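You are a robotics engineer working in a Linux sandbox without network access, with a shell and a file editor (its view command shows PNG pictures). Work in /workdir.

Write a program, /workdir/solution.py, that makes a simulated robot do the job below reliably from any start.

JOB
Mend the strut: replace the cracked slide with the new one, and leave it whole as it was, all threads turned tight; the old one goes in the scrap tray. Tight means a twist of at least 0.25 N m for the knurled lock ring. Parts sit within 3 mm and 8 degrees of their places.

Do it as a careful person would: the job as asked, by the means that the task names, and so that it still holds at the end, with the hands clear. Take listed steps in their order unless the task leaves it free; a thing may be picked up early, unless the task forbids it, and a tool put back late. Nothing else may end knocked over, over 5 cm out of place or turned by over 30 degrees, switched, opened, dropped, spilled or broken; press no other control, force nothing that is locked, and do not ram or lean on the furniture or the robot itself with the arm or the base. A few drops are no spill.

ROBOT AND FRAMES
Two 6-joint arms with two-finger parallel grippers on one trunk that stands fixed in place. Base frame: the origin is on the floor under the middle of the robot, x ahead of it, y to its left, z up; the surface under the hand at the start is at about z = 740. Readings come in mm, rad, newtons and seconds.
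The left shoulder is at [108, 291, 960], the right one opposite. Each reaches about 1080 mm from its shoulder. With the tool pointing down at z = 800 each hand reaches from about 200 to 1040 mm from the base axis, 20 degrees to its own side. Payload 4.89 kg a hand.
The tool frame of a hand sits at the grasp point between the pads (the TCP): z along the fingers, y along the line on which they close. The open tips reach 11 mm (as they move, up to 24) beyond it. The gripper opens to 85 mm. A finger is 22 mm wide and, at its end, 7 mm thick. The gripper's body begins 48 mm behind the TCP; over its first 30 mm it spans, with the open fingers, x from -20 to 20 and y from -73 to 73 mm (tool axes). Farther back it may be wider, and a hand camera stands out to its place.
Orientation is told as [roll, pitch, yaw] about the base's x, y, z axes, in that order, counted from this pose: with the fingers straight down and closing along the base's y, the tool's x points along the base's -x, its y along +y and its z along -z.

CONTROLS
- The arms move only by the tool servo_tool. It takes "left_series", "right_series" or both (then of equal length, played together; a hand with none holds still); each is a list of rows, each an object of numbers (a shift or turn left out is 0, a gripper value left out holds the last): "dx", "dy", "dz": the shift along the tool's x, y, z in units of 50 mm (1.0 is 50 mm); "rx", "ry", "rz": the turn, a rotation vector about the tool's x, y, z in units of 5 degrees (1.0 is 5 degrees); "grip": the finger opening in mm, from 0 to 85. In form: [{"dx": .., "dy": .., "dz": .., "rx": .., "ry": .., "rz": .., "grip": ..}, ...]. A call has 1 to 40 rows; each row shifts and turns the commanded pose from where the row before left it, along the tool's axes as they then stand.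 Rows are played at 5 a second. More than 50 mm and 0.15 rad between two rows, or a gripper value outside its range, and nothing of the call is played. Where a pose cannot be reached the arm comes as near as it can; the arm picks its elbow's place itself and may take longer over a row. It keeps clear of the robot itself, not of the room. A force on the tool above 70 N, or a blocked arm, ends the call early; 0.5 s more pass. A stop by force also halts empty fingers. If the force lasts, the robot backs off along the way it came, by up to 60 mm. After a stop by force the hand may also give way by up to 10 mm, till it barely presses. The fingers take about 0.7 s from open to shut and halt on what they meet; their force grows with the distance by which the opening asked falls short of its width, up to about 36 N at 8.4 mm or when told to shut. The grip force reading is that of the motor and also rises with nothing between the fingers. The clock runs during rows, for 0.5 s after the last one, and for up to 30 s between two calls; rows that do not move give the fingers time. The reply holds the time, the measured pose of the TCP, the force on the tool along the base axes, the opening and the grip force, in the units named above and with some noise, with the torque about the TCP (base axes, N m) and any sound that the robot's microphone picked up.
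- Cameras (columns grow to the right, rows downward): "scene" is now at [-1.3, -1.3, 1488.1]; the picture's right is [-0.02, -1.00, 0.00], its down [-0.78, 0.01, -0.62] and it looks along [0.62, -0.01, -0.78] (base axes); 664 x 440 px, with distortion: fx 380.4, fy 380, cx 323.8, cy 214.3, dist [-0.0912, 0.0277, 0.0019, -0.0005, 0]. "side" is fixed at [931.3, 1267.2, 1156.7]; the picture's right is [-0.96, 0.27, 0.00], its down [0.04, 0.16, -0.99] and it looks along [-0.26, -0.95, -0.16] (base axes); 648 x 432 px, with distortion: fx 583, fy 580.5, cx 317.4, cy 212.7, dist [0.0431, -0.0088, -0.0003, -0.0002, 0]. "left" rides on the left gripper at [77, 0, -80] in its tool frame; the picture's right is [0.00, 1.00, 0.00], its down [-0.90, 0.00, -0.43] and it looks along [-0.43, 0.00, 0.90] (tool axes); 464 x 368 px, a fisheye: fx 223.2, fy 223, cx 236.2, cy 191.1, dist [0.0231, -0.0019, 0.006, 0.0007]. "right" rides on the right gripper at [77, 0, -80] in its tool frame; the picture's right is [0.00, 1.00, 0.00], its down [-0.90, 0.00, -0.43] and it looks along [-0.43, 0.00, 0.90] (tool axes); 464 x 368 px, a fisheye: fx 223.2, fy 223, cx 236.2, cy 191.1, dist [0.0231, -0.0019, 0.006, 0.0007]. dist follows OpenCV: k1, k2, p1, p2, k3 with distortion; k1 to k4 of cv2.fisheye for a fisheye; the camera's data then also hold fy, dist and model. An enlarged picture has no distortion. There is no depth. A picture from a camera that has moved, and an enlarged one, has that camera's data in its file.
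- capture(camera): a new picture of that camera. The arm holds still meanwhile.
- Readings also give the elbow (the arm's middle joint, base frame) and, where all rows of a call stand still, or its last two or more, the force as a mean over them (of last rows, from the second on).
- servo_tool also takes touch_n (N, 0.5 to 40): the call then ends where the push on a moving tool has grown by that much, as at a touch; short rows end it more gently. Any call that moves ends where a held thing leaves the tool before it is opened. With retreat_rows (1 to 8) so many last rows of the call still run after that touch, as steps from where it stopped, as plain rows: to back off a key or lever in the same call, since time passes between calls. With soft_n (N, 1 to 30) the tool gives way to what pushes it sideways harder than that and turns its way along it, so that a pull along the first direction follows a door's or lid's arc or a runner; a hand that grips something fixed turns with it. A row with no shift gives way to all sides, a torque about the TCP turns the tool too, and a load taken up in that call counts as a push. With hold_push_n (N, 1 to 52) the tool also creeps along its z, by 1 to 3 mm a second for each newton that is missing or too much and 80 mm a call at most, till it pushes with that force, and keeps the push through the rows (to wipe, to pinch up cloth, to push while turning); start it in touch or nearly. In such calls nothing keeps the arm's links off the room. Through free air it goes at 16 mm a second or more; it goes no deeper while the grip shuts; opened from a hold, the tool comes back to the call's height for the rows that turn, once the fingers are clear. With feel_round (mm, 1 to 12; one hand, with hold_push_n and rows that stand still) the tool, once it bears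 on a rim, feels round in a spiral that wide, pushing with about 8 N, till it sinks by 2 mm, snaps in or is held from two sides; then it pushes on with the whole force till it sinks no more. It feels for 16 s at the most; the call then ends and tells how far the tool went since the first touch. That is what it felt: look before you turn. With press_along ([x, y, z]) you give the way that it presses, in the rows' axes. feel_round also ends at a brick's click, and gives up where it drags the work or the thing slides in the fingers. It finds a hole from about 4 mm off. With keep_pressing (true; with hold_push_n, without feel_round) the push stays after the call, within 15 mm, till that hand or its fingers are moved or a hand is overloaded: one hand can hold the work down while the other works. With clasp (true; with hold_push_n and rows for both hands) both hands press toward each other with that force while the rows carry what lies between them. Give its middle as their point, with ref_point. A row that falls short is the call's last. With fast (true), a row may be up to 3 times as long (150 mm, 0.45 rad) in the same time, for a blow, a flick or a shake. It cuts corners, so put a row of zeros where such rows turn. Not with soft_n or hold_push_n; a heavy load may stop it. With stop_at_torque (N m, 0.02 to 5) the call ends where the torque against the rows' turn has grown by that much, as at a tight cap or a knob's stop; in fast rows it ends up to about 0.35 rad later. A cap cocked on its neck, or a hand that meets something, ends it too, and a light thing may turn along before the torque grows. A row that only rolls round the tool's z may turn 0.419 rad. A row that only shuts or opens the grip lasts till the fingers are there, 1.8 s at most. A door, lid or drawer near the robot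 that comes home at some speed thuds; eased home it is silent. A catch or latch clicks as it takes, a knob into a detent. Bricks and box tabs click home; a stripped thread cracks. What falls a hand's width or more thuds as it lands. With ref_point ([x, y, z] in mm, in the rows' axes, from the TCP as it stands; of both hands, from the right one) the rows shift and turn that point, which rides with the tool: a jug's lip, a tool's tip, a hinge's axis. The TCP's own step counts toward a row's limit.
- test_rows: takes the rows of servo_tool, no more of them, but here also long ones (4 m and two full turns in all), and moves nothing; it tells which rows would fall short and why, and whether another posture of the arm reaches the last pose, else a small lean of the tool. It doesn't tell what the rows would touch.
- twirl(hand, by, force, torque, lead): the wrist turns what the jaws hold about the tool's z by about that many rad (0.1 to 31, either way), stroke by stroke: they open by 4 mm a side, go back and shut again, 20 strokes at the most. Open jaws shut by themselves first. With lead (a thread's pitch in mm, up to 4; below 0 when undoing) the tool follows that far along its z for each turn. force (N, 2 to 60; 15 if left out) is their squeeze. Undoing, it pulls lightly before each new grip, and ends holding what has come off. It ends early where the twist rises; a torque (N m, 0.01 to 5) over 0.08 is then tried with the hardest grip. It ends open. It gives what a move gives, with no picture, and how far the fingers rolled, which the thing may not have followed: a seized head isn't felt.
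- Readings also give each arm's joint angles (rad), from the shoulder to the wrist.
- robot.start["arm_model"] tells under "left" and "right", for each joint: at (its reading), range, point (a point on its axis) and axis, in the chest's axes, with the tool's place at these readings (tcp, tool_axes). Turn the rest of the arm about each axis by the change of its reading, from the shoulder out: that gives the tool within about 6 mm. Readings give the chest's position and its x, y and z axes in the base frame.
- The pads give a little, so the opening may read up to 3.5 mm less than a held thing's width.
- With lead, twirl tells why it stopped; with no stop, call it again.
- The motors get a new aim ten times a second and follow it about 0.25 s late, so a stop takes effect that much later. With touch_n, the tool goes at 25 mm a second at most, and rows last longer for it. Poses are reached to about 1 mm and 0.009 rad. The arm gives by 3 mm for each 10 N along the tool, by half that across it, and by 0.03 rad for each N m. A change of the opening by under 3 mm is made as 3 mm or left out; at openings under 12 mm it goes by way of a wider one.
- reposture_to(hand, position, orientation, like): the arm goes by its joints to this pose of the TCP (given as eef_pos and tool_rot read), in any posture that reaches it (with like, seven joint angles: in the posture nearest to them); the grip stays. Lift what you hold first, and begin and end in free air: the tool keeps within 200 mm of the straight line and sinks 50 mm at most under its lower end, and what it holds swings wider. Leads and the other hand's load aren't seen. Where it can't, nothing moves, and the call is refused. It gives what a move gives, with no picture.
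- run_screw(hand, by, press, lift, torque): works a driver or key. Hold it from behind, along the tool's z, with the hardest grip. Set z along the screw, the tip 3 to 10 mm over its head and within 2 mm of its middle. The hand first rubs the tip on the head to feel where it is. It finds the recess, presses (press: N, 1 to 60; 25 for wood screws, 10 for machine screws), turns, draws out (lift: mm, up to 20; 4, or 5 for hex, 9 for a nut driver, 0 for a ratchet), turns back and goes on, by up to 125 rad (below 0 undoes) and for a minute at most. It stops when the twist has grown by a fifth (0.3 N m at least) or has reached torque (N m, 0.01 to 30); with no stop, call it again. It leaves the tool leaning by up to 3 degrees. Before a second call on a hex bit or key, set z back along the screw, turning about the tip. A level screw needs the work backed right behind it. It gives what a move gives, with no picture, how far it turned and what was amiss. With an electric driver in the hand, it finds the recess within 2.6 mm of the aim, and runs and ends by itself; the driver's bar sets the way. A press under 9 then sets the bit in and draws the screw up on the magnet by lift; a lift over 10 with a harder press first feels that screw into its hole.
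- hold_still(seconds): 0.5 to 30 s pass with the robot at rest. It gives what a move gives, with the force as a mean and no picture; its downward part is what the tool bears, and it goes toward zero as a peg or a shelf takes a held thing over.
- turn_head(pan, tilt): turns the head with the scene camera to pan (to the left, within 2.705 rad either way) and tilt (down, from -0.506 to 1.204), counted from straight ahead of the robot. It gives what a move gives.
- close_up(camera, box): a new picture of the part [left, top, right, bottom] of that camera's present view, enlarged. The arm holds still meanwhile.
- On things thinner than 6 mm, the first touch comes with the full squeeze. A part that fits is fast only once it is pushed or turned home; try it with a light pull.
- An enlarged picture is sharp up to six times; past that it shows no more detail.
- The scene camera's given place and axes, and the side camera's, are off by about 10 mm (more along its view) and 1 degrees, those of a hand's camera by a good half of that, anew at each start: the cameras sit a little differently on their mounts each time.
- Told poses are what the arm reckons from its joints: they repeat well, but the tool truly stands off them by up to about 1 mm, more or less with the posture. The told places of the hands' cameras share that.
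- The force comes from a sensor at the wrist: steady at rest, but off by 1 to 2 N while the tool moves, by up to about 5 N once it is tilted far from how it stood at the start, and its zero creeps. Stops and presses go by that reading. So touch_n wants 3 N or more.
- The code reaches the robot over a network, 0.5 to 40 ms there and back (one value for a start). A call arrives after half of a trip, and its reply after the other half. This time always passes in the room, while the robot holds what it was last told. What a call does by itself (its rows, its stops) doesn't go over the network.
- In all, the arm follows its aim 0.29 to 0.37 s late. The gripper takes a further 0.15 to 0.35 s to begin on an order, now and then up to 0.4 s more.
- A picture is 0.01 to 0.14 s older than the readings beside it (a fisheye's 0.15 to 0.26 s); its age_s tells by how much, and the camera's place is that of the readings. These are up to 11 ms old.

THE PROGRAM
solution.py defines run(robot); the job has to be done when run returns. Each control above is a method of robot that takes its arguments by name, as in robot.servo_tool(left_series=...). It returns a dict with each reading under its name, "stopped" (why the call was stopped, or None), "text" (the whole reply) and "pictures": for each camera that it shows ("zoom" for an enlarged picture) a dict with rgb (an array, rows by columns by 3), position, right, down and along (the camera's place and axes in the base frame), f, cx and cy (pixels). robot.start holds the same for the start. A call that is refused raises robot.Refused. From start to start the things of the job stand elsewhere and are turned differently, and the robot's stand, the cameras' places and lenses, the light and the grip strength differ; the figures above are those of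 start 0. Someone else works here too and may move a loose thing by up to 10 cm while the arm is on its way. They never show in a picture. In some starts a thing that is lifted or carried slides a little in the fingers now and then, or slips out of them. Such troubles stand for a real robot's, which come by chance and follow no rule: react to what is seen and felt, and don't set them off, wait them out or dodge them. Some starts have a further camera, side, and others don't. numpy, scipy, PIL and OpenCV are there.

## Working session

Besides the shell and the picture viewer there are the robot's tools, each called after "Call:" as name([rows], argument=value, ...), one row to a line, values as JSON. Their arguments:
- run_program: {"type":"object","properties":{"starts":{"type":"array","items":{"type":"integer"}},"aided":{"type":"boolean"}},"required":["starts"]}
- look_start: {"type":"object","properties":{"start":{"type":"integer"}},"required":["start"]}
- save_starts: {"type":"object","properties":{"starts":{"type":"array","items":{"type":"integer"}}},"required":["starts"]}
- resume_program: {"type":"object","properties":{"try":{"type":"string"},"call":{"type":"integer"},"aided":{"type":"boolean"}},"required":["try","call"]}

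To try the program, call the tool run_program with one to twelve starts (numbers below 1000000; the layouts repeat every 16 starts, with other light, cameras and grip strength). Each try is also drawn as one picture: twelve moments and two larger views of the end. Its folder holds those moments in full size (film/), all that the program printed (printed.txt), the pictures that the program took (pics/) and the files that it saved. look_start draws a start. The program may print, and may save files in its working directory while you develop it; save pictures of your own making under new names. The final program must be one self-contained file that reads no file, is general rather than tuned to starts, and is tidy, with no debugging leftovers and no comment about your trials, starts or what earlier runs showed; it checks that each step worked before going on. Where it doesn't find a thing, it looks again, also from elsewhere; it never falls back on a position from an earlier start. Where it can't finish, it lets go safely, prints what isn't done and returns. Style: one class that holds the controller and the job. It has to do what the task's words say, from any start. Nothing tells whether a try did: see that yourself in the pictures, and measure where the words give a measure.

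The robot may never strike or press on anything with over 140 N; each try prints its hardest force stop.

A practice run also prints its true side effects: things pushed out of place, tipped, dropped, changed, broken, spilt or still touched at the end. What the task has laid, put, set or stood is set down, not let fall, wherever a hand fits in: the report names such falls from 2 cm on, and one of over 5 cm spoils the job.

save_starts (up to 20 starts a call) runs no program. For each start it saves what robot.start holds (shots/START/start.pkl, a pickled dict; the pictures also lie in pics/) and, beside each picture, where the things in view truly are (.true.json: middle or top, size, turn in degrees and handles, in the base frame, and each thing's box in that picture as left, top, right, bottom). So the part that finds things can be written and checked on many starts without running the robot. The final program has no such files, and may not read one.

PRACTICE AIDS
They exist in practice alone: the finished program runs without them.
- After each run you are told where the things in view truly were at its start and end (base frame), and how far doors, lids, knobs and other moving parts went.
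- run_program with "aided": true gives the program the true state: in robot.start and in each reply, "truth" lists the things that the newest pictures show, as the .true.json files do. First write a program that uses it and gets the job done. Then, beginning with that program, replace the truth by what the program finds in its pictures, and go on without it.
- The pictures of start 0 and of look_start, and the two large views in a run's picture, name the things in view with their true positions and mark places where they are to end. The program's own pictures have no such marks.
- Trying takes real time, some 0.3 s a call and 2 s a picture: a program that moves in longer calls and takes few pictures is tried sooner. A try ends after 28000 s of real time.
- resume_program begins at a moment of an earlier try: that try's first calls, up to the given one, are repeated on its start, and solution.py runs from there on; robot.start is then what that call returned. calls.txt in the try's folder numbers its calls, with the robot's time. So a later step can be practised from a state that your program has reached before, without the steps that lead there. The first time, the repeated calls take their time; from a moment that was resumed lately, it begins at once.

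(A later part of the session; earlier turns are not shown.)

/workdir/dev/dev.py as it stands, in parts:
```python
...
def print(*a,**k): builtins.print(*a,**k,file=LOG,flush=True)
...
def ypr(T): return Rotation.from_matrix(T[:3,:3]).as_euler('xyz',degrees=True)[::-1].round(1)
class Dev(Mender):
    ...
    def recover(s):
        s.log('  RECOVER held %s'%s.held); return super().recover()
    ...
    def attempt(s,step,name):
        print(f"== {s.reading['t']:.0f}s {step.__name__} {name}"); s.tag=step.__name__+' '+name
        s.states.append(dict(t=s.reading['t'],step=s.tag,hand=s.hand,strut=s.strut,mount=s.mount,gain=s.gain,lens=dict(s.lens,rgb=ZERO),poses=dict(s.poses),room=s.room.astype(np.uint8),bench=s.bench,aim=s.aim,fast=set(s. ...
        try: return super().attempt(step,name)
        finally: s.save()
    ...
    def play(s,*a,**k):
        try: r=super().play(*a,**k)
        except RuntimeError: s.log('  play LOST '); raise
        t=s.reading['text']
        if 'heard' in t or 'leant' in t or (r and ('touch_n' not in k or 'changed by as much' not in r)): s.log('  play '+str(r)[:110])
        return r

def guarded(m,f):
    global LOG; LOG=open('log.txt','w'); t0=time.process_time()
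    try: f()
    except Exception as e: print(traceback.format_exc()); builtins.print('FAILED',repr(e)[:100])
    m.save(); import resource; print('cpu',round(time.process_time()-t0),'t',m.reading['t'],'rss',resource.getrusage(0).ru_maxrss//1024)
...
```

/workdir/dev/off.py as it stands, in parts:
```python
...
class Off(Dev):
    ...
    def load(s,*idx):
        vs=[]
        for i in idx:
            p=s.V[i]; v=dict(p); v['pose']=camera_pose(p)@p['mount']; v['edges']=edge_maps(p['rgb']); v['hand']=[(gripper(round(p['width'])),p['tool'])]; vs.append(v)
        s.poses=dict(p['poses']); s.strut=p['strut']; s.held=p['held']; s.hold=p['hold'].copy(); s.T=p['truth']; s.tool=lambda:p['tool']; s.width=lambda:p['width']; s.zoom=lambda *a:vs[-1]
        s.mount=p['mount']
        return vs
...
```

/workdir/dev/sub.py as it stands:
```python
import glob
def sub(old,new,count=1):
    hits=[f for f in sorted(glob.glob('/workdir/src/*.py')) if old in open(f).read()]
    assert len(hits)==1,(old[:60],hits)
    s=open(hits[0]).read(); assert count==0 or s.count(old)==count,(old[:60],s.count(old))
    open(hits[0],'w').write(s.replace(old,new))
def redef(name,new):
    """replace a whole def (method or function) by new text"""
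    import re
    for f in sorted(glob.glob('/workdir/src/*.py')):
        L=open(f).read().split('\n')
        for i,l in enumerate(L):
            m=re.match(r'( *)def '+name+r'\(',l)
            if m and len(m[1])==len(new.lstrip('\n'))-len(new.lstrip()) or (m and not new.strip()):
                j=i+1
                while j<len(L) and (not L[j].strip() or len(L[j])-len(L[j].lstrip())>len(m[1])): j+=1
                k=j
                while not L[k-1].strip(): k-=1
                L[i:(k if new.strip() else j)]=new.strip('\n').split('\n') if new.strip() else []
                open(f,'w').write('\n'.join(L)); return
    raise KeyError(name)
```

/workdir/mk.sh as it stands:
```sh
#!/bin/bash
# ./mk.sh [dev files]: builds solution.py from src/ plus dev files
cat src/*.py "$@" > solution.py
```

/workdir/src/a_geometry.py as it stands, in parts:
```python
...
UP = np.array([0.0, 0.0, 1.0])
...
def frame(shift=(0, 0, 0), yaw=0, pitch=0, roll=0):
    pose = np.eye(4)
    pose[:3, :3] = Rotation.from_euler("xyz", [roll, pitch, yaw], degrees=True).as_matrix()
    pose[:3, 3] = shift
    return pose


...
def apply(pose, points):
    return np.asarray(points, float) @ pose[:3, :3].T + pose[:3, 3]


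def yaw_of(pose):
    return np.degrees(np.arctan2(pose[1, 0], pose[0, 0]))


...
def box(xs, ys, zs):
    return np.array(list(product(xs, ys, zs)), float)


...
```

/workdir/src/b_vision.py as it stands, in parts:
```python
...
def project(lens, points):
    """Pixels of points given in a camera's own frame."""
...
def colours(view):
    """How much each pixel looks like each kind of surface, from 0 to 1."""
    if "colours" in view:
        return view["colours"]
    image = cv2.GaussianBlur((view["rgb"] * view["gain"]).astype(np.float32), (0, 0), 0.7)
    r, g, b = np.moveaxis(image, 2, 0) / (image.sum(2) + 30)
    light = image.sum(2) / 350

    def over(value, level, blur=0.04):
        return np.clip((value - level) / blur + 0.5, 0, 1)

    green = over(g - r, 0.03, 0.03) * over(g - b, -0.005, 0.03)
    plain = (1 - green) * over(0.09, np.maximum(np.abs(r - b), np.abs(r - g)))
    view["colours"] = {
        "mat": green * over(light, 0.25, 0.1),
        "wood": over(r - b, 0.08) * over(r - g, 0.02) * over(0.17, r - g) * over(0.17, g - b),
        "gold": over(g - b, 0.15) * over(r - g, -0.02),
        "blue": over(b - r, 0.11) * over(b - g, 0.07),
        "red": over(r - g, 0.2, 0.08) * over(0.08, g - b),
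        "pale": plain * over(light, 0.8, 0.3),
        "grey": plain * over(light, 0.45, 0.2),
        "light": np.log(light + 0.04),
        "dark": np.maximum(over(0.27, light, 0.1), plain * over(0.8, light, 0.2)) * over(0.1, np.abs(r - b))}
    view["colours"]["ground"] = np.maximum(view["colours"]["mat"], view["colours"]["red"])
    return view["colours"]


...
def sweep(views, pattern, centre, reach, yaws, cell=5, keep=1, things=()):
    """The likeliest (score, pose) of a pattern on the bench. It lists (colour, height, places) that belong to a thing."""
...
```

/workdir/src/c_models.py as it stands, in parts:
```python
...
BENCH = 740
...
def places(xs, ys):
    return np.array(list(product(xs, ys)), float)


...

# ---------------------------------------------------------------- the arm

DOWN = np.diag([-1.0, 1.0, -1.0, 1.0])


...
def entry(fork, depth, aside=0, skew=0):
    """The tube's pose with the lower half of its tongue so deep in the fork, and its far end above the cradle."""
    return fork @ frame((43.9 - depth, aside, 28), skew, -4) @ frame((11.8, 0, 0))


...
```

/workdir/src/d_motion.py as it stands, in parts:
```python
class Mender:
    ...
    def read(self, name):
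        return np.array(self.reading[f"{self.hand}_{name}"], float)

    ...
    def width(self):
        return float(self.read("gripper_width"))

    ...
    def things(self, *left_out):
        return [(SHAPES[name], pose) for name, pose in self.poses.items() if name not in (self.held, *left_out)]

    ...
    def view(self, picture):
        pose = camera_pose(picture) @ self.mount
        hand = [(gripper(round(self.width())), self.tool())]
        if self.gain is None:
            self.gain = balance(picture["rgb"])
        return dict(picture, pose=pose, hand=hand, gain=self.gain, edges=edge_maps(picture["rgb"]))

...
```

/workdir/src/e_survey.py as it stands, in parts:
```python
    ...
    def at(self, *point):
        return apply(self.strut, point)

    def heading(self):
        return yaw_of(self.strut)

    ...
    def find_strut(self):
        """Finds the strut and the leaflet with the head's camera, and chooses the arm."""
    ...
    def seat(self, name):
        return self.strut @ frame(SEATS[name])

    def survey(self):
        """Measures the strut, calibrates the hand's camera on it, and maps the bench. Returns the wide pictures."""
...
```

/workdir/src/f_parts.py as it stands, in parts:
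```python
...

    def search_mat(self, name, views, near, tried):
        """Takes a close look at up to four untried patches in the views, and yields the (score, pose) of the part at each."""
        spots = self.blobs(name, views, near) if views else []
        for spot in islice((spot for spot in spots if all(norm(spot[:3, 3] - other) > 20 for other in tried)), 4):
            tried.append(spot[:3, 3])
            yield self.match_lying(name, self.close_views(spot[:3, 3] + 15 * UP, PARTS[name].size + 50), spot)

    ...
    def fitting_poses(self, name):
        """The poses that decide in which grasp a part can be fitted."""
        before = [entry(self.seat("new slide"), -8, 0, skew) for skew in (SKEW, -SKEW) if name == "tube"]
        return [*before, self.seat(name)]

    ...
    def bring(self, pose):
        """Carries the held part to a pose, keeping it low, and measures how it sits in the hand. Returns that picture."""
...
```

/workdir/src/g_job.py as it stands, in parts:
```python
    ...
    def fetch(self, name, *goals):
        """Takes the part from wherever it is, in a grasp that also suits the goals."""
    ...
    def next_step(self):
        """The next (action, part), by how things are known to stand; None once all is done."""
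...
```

```bash
cd /workdir && sed 's/  */ /g' runs/050_start63/log.txt | cut -c1-170
```

```text
== 467s install new slide
 loose new slide 0.71 [266.3 149.3 30.2] [ 179.9 -0.5 -179.1] err [-2.4 0.8 0.1] -0 tilt 180
 sight new slide [266.3 149.3 30.2] [ 179.9 -0.5 -179.1] err [-2.4 0.8 0.1] -0 tilt 180
 rearrange new slide
 loose new slide 0.66 [267.3 149.7 30.2] [-179.8 0.1 179.6] err [-1.2 1.5 -0. ] 0 tilt 180
 sight new slide [267.3 149.7 30.2] [-179.8 0.1 179.6] err [-1.2 1.5 -0. ] 0 tilt 180
511.4 ease f3 short 4.0: p [149.9 160. 32.7] [-91.7 -30.1 3.4] F [-0.5 -0.6 -0.2] Mz 0.01 w 61.6 
 rearrange new slide
 loose new slide 0.59 [135.3 163.3 17.2] [ 0.1 9.1 90.1] err [-1.3 -1. -0.2] -0 tilt 90
 sight new slide [135.3 163.3 17.2] [ 0.1 9.1 90.1] err [-1.3 -1. -0.2] -0 tilt 90
541.3 ease f3 short 3.1: p [148.2 162.3 34. ] [-78.1 -38.3 0.3] F [-0.4 -0.4 -0.4] Mz 0.04 w 61.6 
 loose new slide 0.74 [134.7 150.4 0.9] [1.1 0.1 0.4] err [-1. 0.5 0.7] -0 tilt 0
 sight new slide [134.7 150.4 0.9] [1.1 0.1 0.4] err [-1. 0.5 0.7] -0 tilt 0
577.4 ease f3 short 5.0: p [39.7 0.1 83.4] [ 0.4 28.2 0.1] F [ 2.1 -3. -0.6] Mz 0.03 w 19.1 
 post new slide 0.68 [ 0.1 -0.5 52. ] [0.6 0.1 0.1] err [-0.3 -0.1 -0.4] 0 tilt 0
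 sight new slide [ 0.1 -0.5 52. ] [0.6 0.1 0.1] err [-0.3 -0.1 -0.4] 0 tilt 0
== 582s install tube
 loose tube 0.58 [31.3 93. 14.1] [ -0.6 0.7 -14.2] err [-1.7 -0. -0.3] 0 tilt 15
 sight tube [31.3 93. 14.1] [ -0.6 0.7 -14.2] err [-1.7 -0. -0.3] 0 tilt 15
617.2 ease f3 short 9.2: p [94.4 -4.4 88.2] [ 3.4 14.4 13.1] F [ 2.6 -0.3 -2.1] Mz -0.02 w 21.8 
 loose tube 0.63 [28.4 -0.8 70.5] [-0.2 -1.3 -1.1] err [-1.4 -0.5 4.4] -0 tilt 2
 seated tube 0.62 [28.6 -0.1 68.7] [-0.3 -0.1 -0.7] err [-1.1 0.1 0.6] -0 tilt 2
 sight tube [28.6 -0.1 68.7] [-0.3 -0.1 -0.7] err [-1.1 0.1 0.6] -0 tilt 2
== 632s install pin
 loose pin 0.69 [-8.8 90.7 7.5] [ 0.2 -0.1 0. ] err [-1.4 -0.1 0.2] -0 tilt 90
 sight pin [-8.8 90.7 7.5] [ 0.2 -0.1 0. ] err [-1.4 -0.1 0.2] -0 tilt 90
656.0 ease f7 short 22.4: p [29.7 52. 89.6] [-89.5 -7.7 0.3] F [ 0.3 0.3 -0.8] Mz 0.06 w 14.8 
658.4 ease f10 short 21.9: p [30. 51.5 89.9] [-89.5 -7.7 0. ] F [-0.1 -0.4 -0.5] Mz 0.03 w 14.8 
 loose pin 0.65 [29.4 0.4 68.4] [ 0.9 -0.8 -1.4] err [-1.8 1.4 -0.2] -0 tilt 94
 seated pin 0.65 [29.1 -0.1 68.3] [ 0.4 -0. -3.3] err [-2. 0.8 -0.6] -1 tilt 94
 sight pin [29.1 -0.1 68.3] [ 0.4 -0. -3.3] err [-2. 0.8 -0.6] -1 tilt 94
cpu 14 t 667.2 rss 212
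```

```bash
cd /workdir && cat > dev/x7.py <<'E'
def run(robot):
    m=Dev(robot)
    def f():
        m.find_strut(); m.survey(); m.tag='x'
        m.poses['new slide']=frame(m.T['new slide']['centre'],m.T['new slide']['yaw']+180)@frame((-13.7,0,-15))
        while (step:=m.next_step())[1]!='tube': m.attempt(*step)
        fork=m.seat('old slide'); S=m.seat('tube')
        D=[S@frame((0,0,40)),entry(fork,-8,-5,20),S@frame((0,14,40)),entry(fork,-8,5,-20),S@frame((0,30,40)),entry(fork,-8),S@frame((0,52,40)),entry(fork,-4,0,10),S@frame((10,25,45),12),S@frame((5,7,40),3),S@frame((20,-15,45),-10)]
        k0=int(abs(m.T['new slide']['centre'][0]))
        k0=ORDER[min(ORDER,key=lambda p:norm(np.array(p)-m.T['new slide']['centre'][:2]))] if ORDER else k0
        for k in range(k0,k0+4):
            for _ in range(3):
                try: m.tag='get'; m.fetch('tube',*m.fitting_poses('tube')); break
                except RuntimeError as e: print('  ! fetch',e); m.recover()
            else: return
            if m.reading['t']>800: return
            m.bring(D[k%len(D)]); m.tag=f'drop{k%len(D)}'
            m.play([],grip=m.width()+12,rest=5); m.play([],grip=0,rest=5); m.T.pop('brace tube',None); robot.capture(camera='scene')
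            t=m.T.get('brace tube'); print(f"DROP {k%len(D)} at {m.reading['t']:.0f} ->",t and (apply(inv(m.strut),t['centre']).round(),round((t['yaw']-m.heading())%360-180),t['tilt']))
            m.recover()
    guarded(m,f)
ORDER={(886,484):0,(943,-52):1,(750,-274):2,(813,390):3,(1057,-206):4,(993,499):5,(1014,-188):7,(875,-104):9}
E
./mk.sh dev/dev.py dev/x7.py
```

```text
(no output)
```

Call:
run_program(starts=[57,58,59,60,61,62,65,50], aided=true)

```text
start 57: the program ran to its end; ended at 890 s after 418 calls; force stops 0; side effects: leg brace is still touched; picture: runs/051_start57/film.png
truly, at the start (base frame, mm): new slide middle [886.0, 484.0, 755.0], turned 31.0 degrees; brace tube middle [777.0, 218.0, 808.0], turned -135.0 degrees; brace pin middle [703.0, 159.0, 808.0], turned -135.0 degrees; spacer sleeve middle [689.0, 131.0, 833.0], turned -135.0 degrees; strap collar middle [682.0, 124.0, 851.0], turned -135.0 degrees; knurled lock ring middle [689.0, 131.0, 866.0], turned -135.0 degrees; eye cap middle [689.0, 131.0, 907.0], turned -135.0 degrees; cracked slide middle [699.0, 140.0, 807.0], turned -135.0 degrees; scrap tray top [459.0, -78.0, 744.0], turned -132.0 degrees; scrap tray middle [459.0, -78.0, 755.0], turned -132.0 degrees
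truly, at the end (base frame, mm): new slide middle [886.0, 484.0, 755.0], turned 31.0 degrees; brace tube middle [764.0, 227.0, 865.0], turned -136.0 degrees; brace pin middle [598.0, 181.0, 747.0], turned -134.0 degrees; spacer sleeve middle [553.0, 137.0, 751.0], turned -135.0 degrees; strap collar middle [643.0, 324.0, 747.0], turned -117.0 degrees; knurled lock ring middle [609.0, 268.0, 748.0], turned 9.0 degrees; eye cap middle [533.0, 201.0, 767.0], turned -135.0 degrees; cracked slide middle [693.0, 143.0, 807.0], turned -105.0 degrees; scrap tray top [459.0, -78.0, 744.0], turned -132.0 degrees; strut leaflet middle [900.0, 40.0, 873.0], turned -142.0 degrees; scrap tray middle [459.0, -78.0, 755.0], turned -132.0 degrees

start 58: the program ran to its end; ended at 678 s after 340 calls; force stops 0; side effects: none; picture: runs/051_start58/film.png
truly, at the start (base frame, mm): new slide middle [943.0, -52.0, 755.0], turned -153.0 degrees; brace tube middle [804.0, -195.0, 808.0], turned -180.0 degrees; brace pin middle [710.0, -184.0, 808.0], turned -180.0 degrees; spacer sleeve middle [680.0, -195.0, 833.0], turned -180.0 degrees; strap collar middle [670.0, -195.0, 851.0], turned -180.0 degrees; knurled lock ring middle [680.0, -195.0, 866.0], turned -180.0 degrees; eye cap middle [680.0, -195.0, 907.0], turned -180.0 degrees; cracked slide middle [694.0, -195.0, 807.0], turned -180.0 degrees; scrap tray top [381.0, -78.0, 744.0], turned 161.0 degrees; strut leaflet middle [684.0, -398.0, 873.0], turned -176.0 degrees; set screw box middle [390.0, -470.0, 762.0], turned 177.0 degrees; scrap tray middle [381.0, -78.0, 755.0], turned 161.0 degrees
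truly, at the end (base frame, mm): new slide middle [946.0, -51.0, 755.0], turned -152.0 degrees; brace tube middle [810.0, -85.0, 753.0], turned 171.0 degrees; brace pin middle [650.0, -94.0, 747.0], turned 180.0 degrees; spacer sleeve middle [589.0, -94.0, 751.0], turned 180.0 degrees; strap collar middle [780.0, -23.0, 747.0], turned -161.0 degrees; knurled lock ring middle [721.0, -40.0, 748.0], turned -110.0 degrees; eye cap middle [618.0, -34.0, 767.0], turned 180.0 degrees; cracked slide middle [688.0, -206.0, 807.0], turned 125.0 degrees; scrap tray top [381.0, -78.0, 744.0], turned 161.0 degrees; strut leaflet middle [684.0, -399.0, 873.0], turned -176.0 degrees

start 59: the program ran to its end; ended at 501 s after 255 calls; force stops 0; side effects: none; picture: runs/051_start59/film.png
truly, at the start (base frame, mm): new slide middle [750.0, -274.0, 755.0], turned 117.0 degrees; brace tube middle [804.0, -195.0, 808.0], turned 180.0 degrees; brace pin middle [710.0, -184.0, 808.0], turned -180.0 degrees; spacer sleeve middle [680.0, -195.0, 833.0], turned 180.0 degrees; strap collar middle [670.0, -195.0, 851.0], turned 180.0 degrees; knurled lock ring middle [680.0, -195.0, 866.0], turned -180.0 degrees; eye cap middle [680.0, -195.0, 907.0], turned -180.0 degrees; cracked slide middle [694.0, -195.0, 807.0], turned 180.0 degrees; scrap tray top [416.0, -183.0, 744.0], turned -158.0 degrees; strut leaflet middle [789.0, -436.0, 873.0], turned 179.0 degrees; set screw box middle [390.0, -470.0, 762.0], turned 177.0 degrees; scrap tray middle [416.0, -183.0, 755.0], turned -158.0 degrees
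truly, at the end (base frame, mm): new slide middle [735.0, -305.0, 755.0], turned 157.0 degrees; brace tube middle [791.0, -291.0, 753.0], turned 159.0 degrees; brace pin middle [651.0, -95.0, 747.0], turned -180.0 degrees; spacer sleeve middle [588.0, -94.0, 751.0], turned 180.0 degrees; strap collar middle [791.0, -38.0, 747.0], turned -178.0 degrees; knurled lock ring middle [720.0, -38.0, 748.0], turned -109.0 degrees; eye cap middle [618.0, -34.0, 767.0], turned 180.0 degrees; cracked slide middle [686.0, -208.0, 807.0], turned 113.0 degrees; scrap tray top [416.0, -183.0, 744.0], turned -158.0 degrees; strut leaflet middle [789.0, -436.0, 873.0], turned 179.0 degrees
FAILED RuntimeError("the tube can't be found")

start 60: the program ran to its end; ended at 500 s after 263 calls; force stops 0; side effects: leg brace on the floor; leg collar on the floor; picture: runs/051_start60/film.png
truly, at the start (base frame, mm): new slide middle [813.0, 390.0, 755.0], turned 49.0 degrees; brace tube middle [777.0, 218.0, 808.0], turned -135.0 degrees; brace pin middle [703.0, 159.0, 808.0], turned -135.0 degrees; spacer sleeve middle [689.0, 131.0, 833.0], turned -135.0 degrees; strap collar middle [682.0, 124.0, 851.0], turned -135.0 degrees; knurled lock ring middle [689.0, 131.0, 866.0], turned -135.0 degrees; eye cap middle [689.0, 131.0, 907.0], turned -135.0 degrees; cracked slide middle [699.0, 140.0, 807.0], turned -135.0 degrees; scrap tray top [490.0, 33.0, 744.0], turned -151.0 degrees; set screw box middle [679.0, -269.0, 762.0], turned -138.0 degrees; scrap tray middle [490.0, 33.0, 755.0], turned -151.0 degrees
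truly, at the end (base frame, mm): new slide middle [813.0, 390.0, 755.0], turned 49.0 degrees; brace tube middle [1508.0, 1271.0, 13.0], turned -19.0 degrees; brace pin middle [597.0, 181.0, 747.0], turned -135.0 degrees; spacer sleeve middle [569.0, 122.0, 751.0], turned -135.0 degrees; strap collar middle [-1089.0, 796.0, 12.0], turned -147.0 degrees; knurled lock ring middle [561.0, 238.0, 748.0], turned 11.0 degrees; eye cap middle [534.0, 199.0, 767.0], turned -135.0 degrees; cracked slide middle [699.0, 140.0, 807.0], turned -136.0 degrees; scrap tray top [490.0, 33.0, 744.0], turned -151.0 degrees; strut leaflet middle [885.0, 33.0, 873.0], turned -131.0 degrees
FAILED RuntimeError("the tube can't be found")

start 61: the program ran to its end; ended at 474 s after 247 calls; force stops 0; side effects: none; picture: runs/051_start61/film.png
truly, at the start (base frame, mm): new slide middle [1057.0, -206.0, 755.0], turned 110.0 degrees; brace tube middle [854.0, -245.0, 808.0], turned -180.0 degrees; brace pin middle [760.0, -234.0, 808.0], turned -180.0 degrees; spacer sleeve middle [730.0, -245.0, 833.0], turned -180.0 degrees; strap collar middle [720.0, -245.0, 851.0], turned -180.0 degrees; knurled lock ring middle [730.0, -245.0, 866.0], turned -180.0 degrees; eye cap middle [730.0, -245.0, 907.0], turned -180.0 degrees; cracked slide middle [744.0, -245.0, 807.0], turned -180.0 degrees; scrap tray top [456.0, -253.0, 744.0], turned 178.0 degrees; strut leaflet middle [810.0, -451.0, 873.0], turned -168.0 degrees; set screw box middle [440.0, -520.0, 762.0], turned 177.0 degrees
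truly, at the end (base frame, mm): new slide middle [1057.0, -206.0, 755.0], turned 110.0 degrees; brace tube middle [861.0, -249.0, 794.0], turned -176.0 degrees; brace pin middle [701.0, -144.0, 747.0], turned -180.0 degrees; spacer sleeve middle [638.0, -144.0, 751.0], turned -180.0 degrees; strap collar middle [841.0, -92.0, 747.0], turned -180.0 degrees; knurled lock ring middle [770.0, -91.0, 748.0], turned -109.0 degrees; eye cap middle [668.0, -84.0, 767.0], turned 179.0 degrees; cracked slide middle [743.0, -244.0, 807.0], turned -179.0 degrees; scrap tray top [456.0, -253.0, 744.0], turned 178.0 degrees; strut leaflet middle [810.0, -451.0, 873.0], turned -168.0 degrees
FAILED RuntimeError("the tube can't be found")

start 62: the program ran to its end; ended at 941 s after 433 calls; force stops 0; side effects: none; picture: runs/051_start62/film.png
truly, at the start (base frame, mm): new slide middle [993.0, 499.0, 755.0], turned 26.0 degrees; brace tube middle [777.0, 289.0, 808.0], turned -135.0 degrees; brace pin middle [703.0, 230.0, 808.0], turned -135.0 degrees; spacer sleeve middle [689.0, 202.0, 833.0], turned -135.0 degrees; strap collar middle [682.0, 194.0, 851.0], turned -135.0 degrees; knurled lock ring middle [689.0, 202.0, 866.0], turned -135.0 degrees; eye cap middle [689.0, 202.0, 907.0], turned -135.0 degrees; cracked slide middle [699.0, 211.0, 807.0], turned -135.0 degrees; scrap tray top [492.0, 32.0, 744.0], turned -148.0 degrees; scrap tray middle [492.0, 32.0, 755.0], turned -148.0 degrees
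truly, at the end (base frame, mm): new slide middle [993.0, 499.0, 755.0], turned 26.0 degrees; brace tube middle [784.0, 287.0, 791.0], turned -128.0 degrees; brace pin middle [598.0, 253.0, 747.0], turned -135.0 degrees; spacer sleeve middle [553.0, 208.0, 751.0], turned -135.0 degrees; strap collar middle [659.0, 387.0, 747.0], turned -135.0 degrees; knurled lock ring middle [611.0, 340.0, 748.0], turned -26.0 degrees; eye cap middle [531.0, 272.0, 767.0], turned -135.0 degrees; cracked slide middle [699.0, 211.0, 807.0], turned -134.0 degrees; scrap tray top [492.0, 32.0, 744.0], turned -148.0 degrees; strut leaflet middle [909.0, 185.0, 873.0], turned -136.0 degrees

start 65: the program ran to its end; ended at 864 s after 427 calls; force stops 0; side effects: none; picture: runs/051_start65/film.png
truly, at the start (base frame, mm): new slide middle [1014.0, -188.0, 755.0], turned -25.0 degrees; brace tube middle [804.0, -195.0, 808.0], turned 180.0 degrees; brace pin middle [710.0, -184.0, 808.0], turned -180.0 degrees; spacer sleeve middle [680.0, -195.0, 833.0], turned 180.0 degrees; strap collar middle [670.0, -195.0, 851.0], turned 180.0 degrees; knurled lock ring middle [680.0, -195.0, 866.0], turned -180.0 degrees; eye cap middle [680.0, -195.0, 907.0], turned -180.0 degrees; cracked slide middle [694.0, -195.0, 807.0], turned 180.0 degrees; scrap tray top [386.0, -190.0, 744.0], turned -164.0 degrees; set screw box middle [390.0, -470.0, 762.0], turned 177.0 degrees; scrap tray middle [386.0, -190.0, 755.0], turned -164.0 degrees; strut leaflet middle [713.0, -395.0, 873.0], turned 171.0 degrees
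truly, at the end (base frame, mm): new slide middle [1014.0, -188.0, 755.0], turned -25.0 degrees; brace tube middle [794.0, -234.0, 784.0], turned -149.0 degrees; brace pin middle [652.0, -95.0, 747.0], turned 180.0 degrees; spacer sleeve middle [588.0, -96.0, 751.0], turned 180.0 degrees; strap collar middle [780.0, -22.0, 747.0], turned -149.0 degrees; knurled lock ring middle [719.0, -39.0, 748.0], turned -110.0 degrees; eye cap middle [619.0, -35.0, 767.0], turned 179.0 degrees; cracked slide middle [693.0, -194.0, 807.0], turned -178.0 degrees; scrap tray top [386.0, -190.0, 744.0], turned -164.0 degrees; strut leaflet middle [713.0, -395.0, 873.0], turned 171.0 degrees
FAILED RuntimeError("the tube can't be found")

start 50: the program ran to its end; ended at 1092 s after 534 calls; force stops 0; side effects: leg brace is still touched; picture: runs/051_start50/film.png
truly, at the start (base frame, mm): new slide middle [875.0, -104.0, 755.0], turned -95.0 degrees; brace tube middle [854.0, -245.0, 808.0], turned 180.0 degrees; brace pin middle [760.0, -234.0, 808.0], turned -180.0 degrees; spacer sleeve middle [730.0, -245.0, 833.0], turned 180.0 degrees; strap collar middle [720.0, -245.0, 851.0], turned 180.0 degrees; knurled lock ring middle [730.0, -245.0, 866.0], turned -180.0 degrees; eye cap middle [730.0, -245.0, 907.0], turned -180.0 degrees; cracked slide middle [744.0, -245.0, 807.0], turned 180.0 degrees; scrap tray top [428.0, -293.0, 744.0], turned -144.0 degrees; scrap tray middle [428.0, -293.0, 755.0], turned -144.0 degrees; set screw box middle [440.0, -520.0, 762.0], turned 177.0 degrees; strut leaflet middle [758.0, -428.0, 873.0], turned -179.0 degrees
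truly, at the end (base frame, mm): new slide middle [853.0, -25.0, 755.0], turned -99.0 degrees; brace tube middle [875.0, -162.0, 792.0], turned 180.0 degrees; brace pin middle [700.0, -144.0, 747.0], turned -180.0 degrees; spacer sleeve middle [638.0, -145.0, 751.0], turned -180.0 degrees; strap collar middle [815.0, -68.0, 747.0], turned -102.0 degrees; knurled lock ring middle [766.0, -92.0, 748.0], turned -109.0 degrees; eye cap middle [669.0, -86.0, 767.0], turned -180.0 degrees; cracked slide middle [730.0, -259.0, 807.0], turned 94.0 degrees; scrap tray top [428.0, -293.0, 744.0], turned -144.0 degrees; strut leaflet middle [758.0, -428.0, 873.0], turned -179.0 degrees; scrap tray middle [428.0, -293.0, 755.0], turned -144.0 degrees
```

```bash
cd /workdir && for r in runs/051_*; do echo "## $r"; sed -n '/DROP/,$p' $r/log.txt | sed 's/  */ /g; s/\[ /[/g; s/array//' | grep -E "DROP|HUNT|! fetch|rearrange|NOT THERE|LOST|^Runtime|STROKE" | cut -c1-120 | awk '{printf "%s ; ", $0} END{print ""}' | sed 's/DROP/\nDROP/g'; done
```

```text
## runs/051_start50

DROP 9 at 294 -> (([98., 134., 13.]), 12, 18) ;  HUNT tube [189.8 152.8 12.5] [-168.1 -0. 11.2] err [-0.1 -0.8 -0.8] 180 tilt 18 ;  rearrange tube ;  NOT THERE new slide ;  HUNT new slide [121.3 206.6 0.6] [81.4 0.1 0.2] err [0.6 -1. 0.2] 0 tilt 0 ;  rearrange tube ;  NOT THERE tube ;  HUNT tube [5.8 112.6 13.8] [12.5 0.6 18.1] err [-0.4 -1.2 -0.5] 0 tilt 18 ;  rearrange tube ;  rearrange tube ; 
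DROP 10 at 616 -> (([144., -26., 25.]), -11, 51) ;  HUNT tube [51.9 -8.8 28.2] [-11.1 1.2 -51.9] err [-0. -1. 0.9] -0 tilt 51 ;  rearrange tube ;  rearrange tube ;  STROKE tube ; 
DROP 0 at 724 -> (([123., -3., 61.]), 3, 44) ;  HUNT tube [31.3 -8.5 31.8] [2.8 1.9 0.8] err [1.9 -1.1 -32.7] -0 tilt 44 ;  NOT THERE tube ;  HUNT tube [30. -9.9 46.5] [3.8 -12.1 39.5] err [-1.4 -0.9 4.8] 1 tilt 44 ;  rearrange tube ;  rearrange tube ;  STROKE tube ;  rearrange tube ; 988.3 play LOST : p [140. 91.8 67.9] [-0.1 0.6 -0.2] F [-0.5 -0.1 0.4] Mz 0.02 w 0.0 stopped in row 26 (right hand): the ;  ! fetch the tube has left the fingers ;  HUNT tube [50.1 60.7 7.9] [2.5 -2.3 71.9] err [-1.1 -1.4 -1.7] 0 tilt 94 ;  rearrange tube ;  STROKE tube ;  rearrange tube ;  STROKE tube ; 
## runs/051_start57

DROP 0 at 299 -> (([123., -2., 77.]), 0, 90) ;  HUNT tube [28.2 -1.3 85.2] [0.4 4.6 86.4] err [-1.2 1.1 0.9] 0 tilt 90 ;  rearrange tube ;  rearrange tube ;  STROKE tube ;  rearrange tube ;  STROKE tube ;  rearrange tube ;  STROKE tube ; 
DROP 1 at 586 -> (([107., 138., 13.]), 20, 161) ;  HUNT tube [17.2 106.8 16.2] [19.8 1.3 17.2] err [-1.6 0.3 1.3] -0 tilt 161 ; 
DROP 2 at 742 -> (([123., 14., 86.]), -1, 177) ;  HUNT tube [27.5 16.1 90.5] [-1.1 2.8 0.8] err [-1.8 0.5 0.3] -0 tilt 177 ; 
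## runs/051_start58

DROP 1 at 303 -> (([97., 139., 13.]), 23, 158) ;  HUNT tube [12.1 103. 17.7] [23.2 2.3 19.1] err [1.1 0.5 0.9] 0 tilt 158 ;  rearrange tube ;  rearrange tube ;  STROKE tube ; 
DROP 2 at 413 -> (([137., 72., 13.]), 7, 34) ;  HUNT tube [44.6 60.9 16.8] [7. 1.7 32.8] err [0.5 -0. 1.1] 0 tilt 34 ;  rearrange tube ;  STROKE tube ; 
DROP 3 at 494 -> (([136., -64., 21.]), -17, 119) ;  HUNT tube [47.2 -35.6 27.6] [-17.2 4.3 -62.9] err [0.3 0.2 -0.4] -0 tilt 119 ;  rearrange tube ;  rearrange tube ;  rearrange tube ;  STROKE tube ;  rearrange tube ;  STROKE tube ; 
DROP 4 at 658 -> (([129., 109., 13.]), -9, 105) ;  HUNT tube [37.2 125.6 11.8] [-9.2 -1. 78.9] err [0.6 1.2 0.4] -0 tilt 105 ; 
## runs/051_start59

DROP 2 at 306 -> (([134., 70., 14.]), 6, 52) ;  HUNT tube [40.7 61.5 13.1] [5.7 -0.2 -52.5] err [-0.1 0.8 -0.1] -0 tilt 52 ;  rearrange tube ;  rearrange tube ;  STROKE tube ; 
DROP 3 at 415 -> (([111., -97., 14.]), -21, 50) ;  super().hunt(n,*a); print(' HUNT',n,s.rel(s.poses[n]),s.err(n,s.poses[n])) ; RuntimeError: the tube can't be found ; 
## runs/051_start60

DROP 3 at 293 -> (([131., -86., 13.]), -2, 154) ;  HUNT tube [37.8 -83.7 15.3] [-2.1 1. -22.7] err [0.4 -0.8 0.5] -0 tilt 154 ;  rearrange tube ; 
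DROP 4 at 373 -> (([1271., 152., -727.]), 117, 161) ;  super().hunt(n,*a); print(' HUNT',n,s.rel(s.poses[n]),s.err(n,s.poses[n])) ; RuntimeError: the tube can't be found ; 
## runs/051_start61

DROP 4 at 301 -> (([129., 125., 13.]), -3, 25) ;  HUNT tube [35.3 132.2 15. ] [-3.8 1. -17. ] err [-0. 1. -0.] -1 tilt 25 ;  rearrange tube ; 
DROP 5 at 386 -> (([131., -5., 54.]), 4, 19) ;  super().hunt(n,*a); print(' HUNT',n,s.rel(s.poses[n]),s.err(n,s.poses[n])) ; RuntimeError: the tube can't be found ; 
## runs/051_start62

DROP 5 at 299 -> (([132., 2., 54.]), -3, 18) ;  HUNT tube [241. 3.6 22.8] [-179.4 -1.9 -50.4] err [15.3 1.1 -28.3] -177 tilt 18 ;  rearrange tube ;  NOT THERE tube ;  HUNT tube [240.6 -3.6 25.6] [178. 0.6 -34.7] err [14.9 -1.9 -29.6] -179 tilt 18 ;  rearrange tube ;  rearrange tube ;  ! fetch the fingers have missed the tube ;  rearrange tube ;  NOT THERE tube ;  HUNT tube [36.3 -20.7 19.2] [9.2 -2.6 10.6] err [1.4 1.2 -27.8] 2 tilt 90 ;  NOT THERE tube ;  HUNT tube [36.5 -21.2 17.8] [9.4 -3.2 9.3] err [1.5 1.1 -28.1] 2 tilt 90 ;  NOT THERE tube ;  HUNT tube [196.4 -79.5 26.8] [178.8 2.7 9.1] err [-25.1 -70.7 -28.9] 172 tilt 90 ;  rearrange tube ;  ! fetch the tube lies where the fingers can't take it ;  rearrange tube ;  ! fetch the tube lies where the fingers can't take it ; 
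## runs/051_start65

DROP 7 at 329 -> (([113., 144., 13.]), 22, 77) ;  HUNT tube [26.5 108.4 11. ] [22.4 -1.2 -95.2] err [0.4 -0.2 -0. ] 0 tilt 77 ;  rearrange tube ;  rearrange tube ;  rearrange tube ;  STROKE tube ;  rearrange tube ;  STROKE tube ;  rearrange tube ;  STROKE tube ; 524.8 play LOST : p [99.6 104.8 68.5] [-0.8 15.4 2. ] F [-0. 0.4 0.2] Mz 0.03 w 0.0 stopped in row 6 (right hand): the h ;  ! fetch the tube has left the fingers ;  HUNT tube [28.1 124.6 8.2] [-1.3 -1.7 -79.1] err [-0. -0. -2.] -0 tilt 74 ;  rearrange tube ;  STROKE tube ;  rearrange tube ;  STROKE tube ; 
DROP 8 at 682 -> (([94., 145., 13.]), 23, 150) ;  HUNT tube [8.7 106.3 10.5] [23.8 -1.3 28. ] err [0.6 -1.1 -0.4] 1 tilt 150 ;  rearrange tube ;  rearrange tube ;  STROKE tube ; 
DROP 9 at 790 -> (([113., -39., 44.]), 31, 90) ;  super().hunt(n,*a); print(' HUNT',n,s.rel(s.poses[n]),s.err(n,s.poses[n])) ; RuntimeError: the tube can't be found ; 
```

```bash
cd /workdir && cat > dev/t34.py <<'E'
exec(open('/workdir/dev/off.py').read())
import glob,os,time
def cases():
    for r in sorted(glob.glob('/workdir/runs/051_*'))+['/workdir/runs/049_start64']:
        o=Off(os.path.basename(r)); seen=set()
        for i,v in enumerate(o.V):
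            if i and 'model' in v and 'model' in o.V[i-1] and 'tube' not in v['poses'] and v['tag'] and 'brace tube' in v['truth']:
                key=tuple(np.round(np.array(v['truth']['brace tube']['centre'])/8))
                if key not in seen and key[2]>50: seen.add(key); yield os.path.basename(r),o,i
if __name__=='__main__':
  ims=[]
  for r,o,i in cases():
    vs=o.load(i-1,i); t=o.T['brace tube']; c=np.array(t['centre'],float)
    row=[]
    for v in vs:
        p=project(v,apply(inv(v['pose']),c)).astype(int); p=np.clip(p,75,[464-75,368-75])
        crop=lambda im: im[p[1]-75:p[1]+75,p[0]-75:p[0]+75]
        C=colours(v)
        row+=[crop(v['rgb']),crop((np.dstack([C['pale'],C['grey'],1-np.maximum(C['ground'],C['wood'])])*255).astype(np.uint8))]
    ims.append(np.hstack(row))
  print(len(ims)); ims=ims[::2][:10]
  cv2.imwrite('/workdir/view/t34.png',np.hstack([np.vstack(ims[:5]),np.vstack(ims[5:10])])[...,::-1])
E
python3 dev/t34.py
```

```text
24
```

View /workdir/view/t34.png

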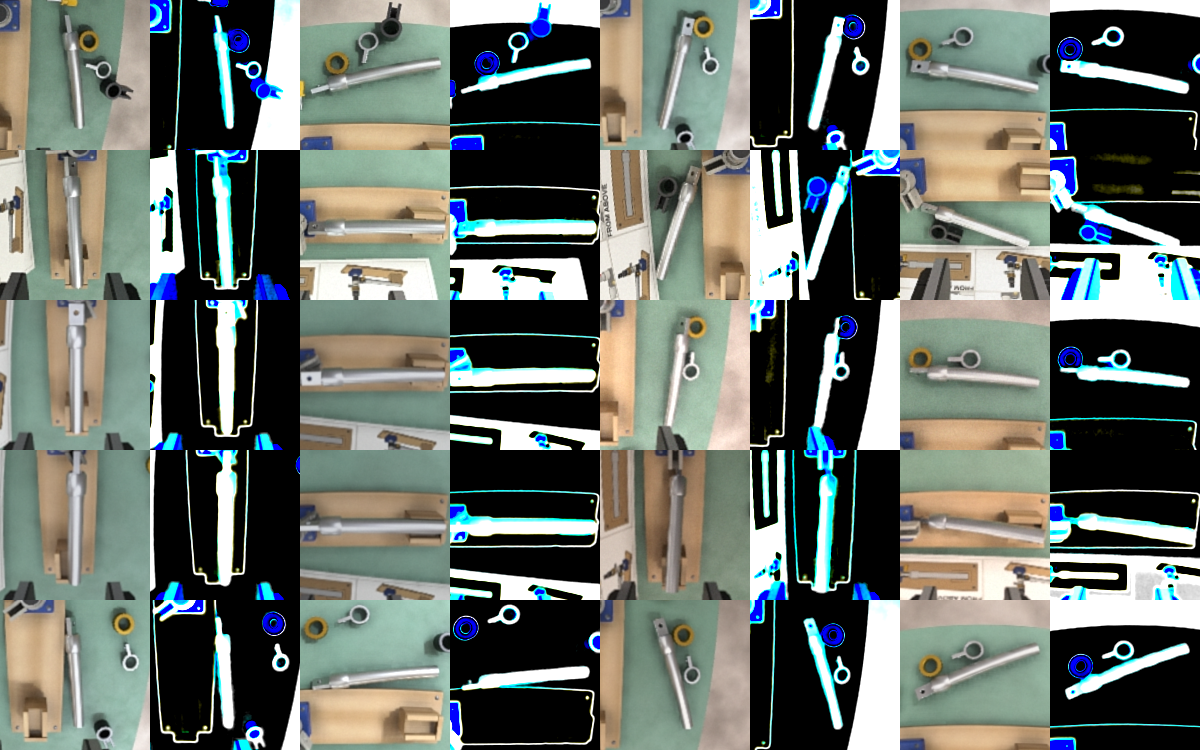

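```bash
cd /workdir && cat > /tmp/e2.py <<'E'
exec(open('dev/sub.py').read())
sub('''    view["colours"]["ground"] = np.maximum(view["colours"]["mat"], view["colours"]["red"])
''','''    view["colours"].update(ground=np.maximum(view["colours"]["mat"], view["colours"]["red"]), dull=1 - view["colours"]["pale"])
''')
sub('''    def search_mat(self, name, views, near, tried):''','''    def bars(self, views, near):
        """Poses of the pale bars that may be the tube, level or leaning on the strut, the likeliest first."""
        known, found = self.things("stand", "tray"), []
        for low, high in [(12, 12), *product((12, 24), range(24, 90, 12)), *product((68, 90), (68, 80, 90))]:
            pitch = np.degrees(np.arcsin((high - low) / 200))
            lean = frame(UP * (low + high) / 2, pitch=pitch)
            pattern = [(colour, z, places([x], ys)) for colour, stations, ys in BAR
                       for x, _, z in apply(lean, box(stations, [0], [0]))]
            centre, reach = (np.r_[near[:2], BENCH], 450) if high == 12 else (self.at(110, 0, 0), 170)
            found += [(score, pose @ lean) for score, pose in sweep(views, pattern, centre, reach, range(0, 360, 3), 4, 2, known)]
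        return [pose for _, pose in sorted(found, key=lambda item: -item[0])]

    def search_mat(self, name, views, near, tried):''')
sub('''

# ---------------------------------------------------------------- the arm
''','''BAR = [("pale", range(-95, 96, 38), (-5, 5)), ("dull", (-60, 0, 60), (-18, 18)), ("dull", (-118, 118), [0])]  # the tube


# ---------------------------------------------------------------- the arm
''')
E
python3 /tmp/e2.py; cat > dev/t35.py <<'E'
__name__='x'; exec(open('/workdir/dev/t34.py').read())
for r,o,i in cases():
    vs=o.load(i-1,i); t=o.T['brace tube']; c=np.array(t['centre'],float); t0=time.time()
    P=o.bars(vs,c+[30,20,0])[0]; T=frame(c,t['yaw'])
    print(r[4:],i,apply(inv(o.strut),c).round(),'err',apply(inv(T),P[:3,3]).round(),round((yaw_of(P)-t['yaw']+90)%180-90),'pitch',ypr(P)[1],f'{time.time()-t0:.1f}s')
E
python3 dev/t35.py
```

```text
start50 29 [ 98. 134.  13.] err [-162.  -60.   -1.] -15 pitch 0.0 2.5s
start50 85 [144. -26.  25.] err [ -7.   3. -13.] 2 pitch 0.0 2.5s
start50 97 [123.  -3.  61.] err [ -3.   5. -13.] 6 pitch 21.1 2.5s
start50 140 [145.  66.  13.] err [-5.  2.  5.] 1 pitch 3.4 2.5s
start57 30 [123.  -2.  77.] err [ -7.   7. -23.] 6 pitch 17.5 2.6s
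start57 68 [107. 138.  13.] err [-14.   2.  29.] 1 pitch 17.5 2.5s
start57 97 [123.  14.  86.] err [-10.   2.  -1.] -2 pitch -2.9 2.5s
start58 30 [ 97. 139.  13.] err [-21.   4.  35.] 4 pitch 21.1 2.5s
start58 42 [137.  72.  13.] err [-4.  1. 11.] -1 pitch 6.9 2.4s
start58 51 [136. -64.  21.] err [ 6.  2. -3.] 2 pitch 3.4 2.6s
start58 67 [129. 109.  13.] err [-6. -1. -1.] 0 pitch 0.0 2.5s
start59 30 [134.  70.  14.] err [-2.  0. -1.] 0 pitch 0.0 2.7s
start59 42 [111. -97.  14.] err [10. -1.  4.] 3 pitch 3.4 2.6s
start60 30 [131. -86.  13.] err [-1. -2.  5.] -1 pitch 3.4 2.7s
start61 29 [129. 125.  13.] err [-6. -0. -1.] 0 pitch 0.0 2.7s
start61 40 [131.  -5.  54.] err [-3.  3. -0.] 2 pitch 17.5 2.6s
start62 30 [132.   2.  54.] err [-10.   4. -12.] 0 pitch 17.5 2.7s
start62 84 [128.  -7.  51.] err [-8.  2.  3.] -1 pitch 17.5 2.7s
start65 34 [113. 144.  13.] err [-12.   5.  41.] 2 pitch 17.5 2.7s
start65 55 [122. 122.  13.] err [-10.  -0.  -1.] 1 pitch 0.0 2.7s
start65 76 [ 94. 145.  13.] err [-19.   5.  35.] 4 pitch 21.1 2.8s
start65 88 [113. -39.  44.] err [-10.   8.  -2.] -16 pitch 17.5 2.8s
start64 67 [ 95. -81.  43.] err [ 276. -361.  -30.] 37 pitch 0.0 2.8s
start64 128 [ 101. -104.   14.] err [ 255. -409.   -1.] 20 pitch 0.0 2.8s
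```

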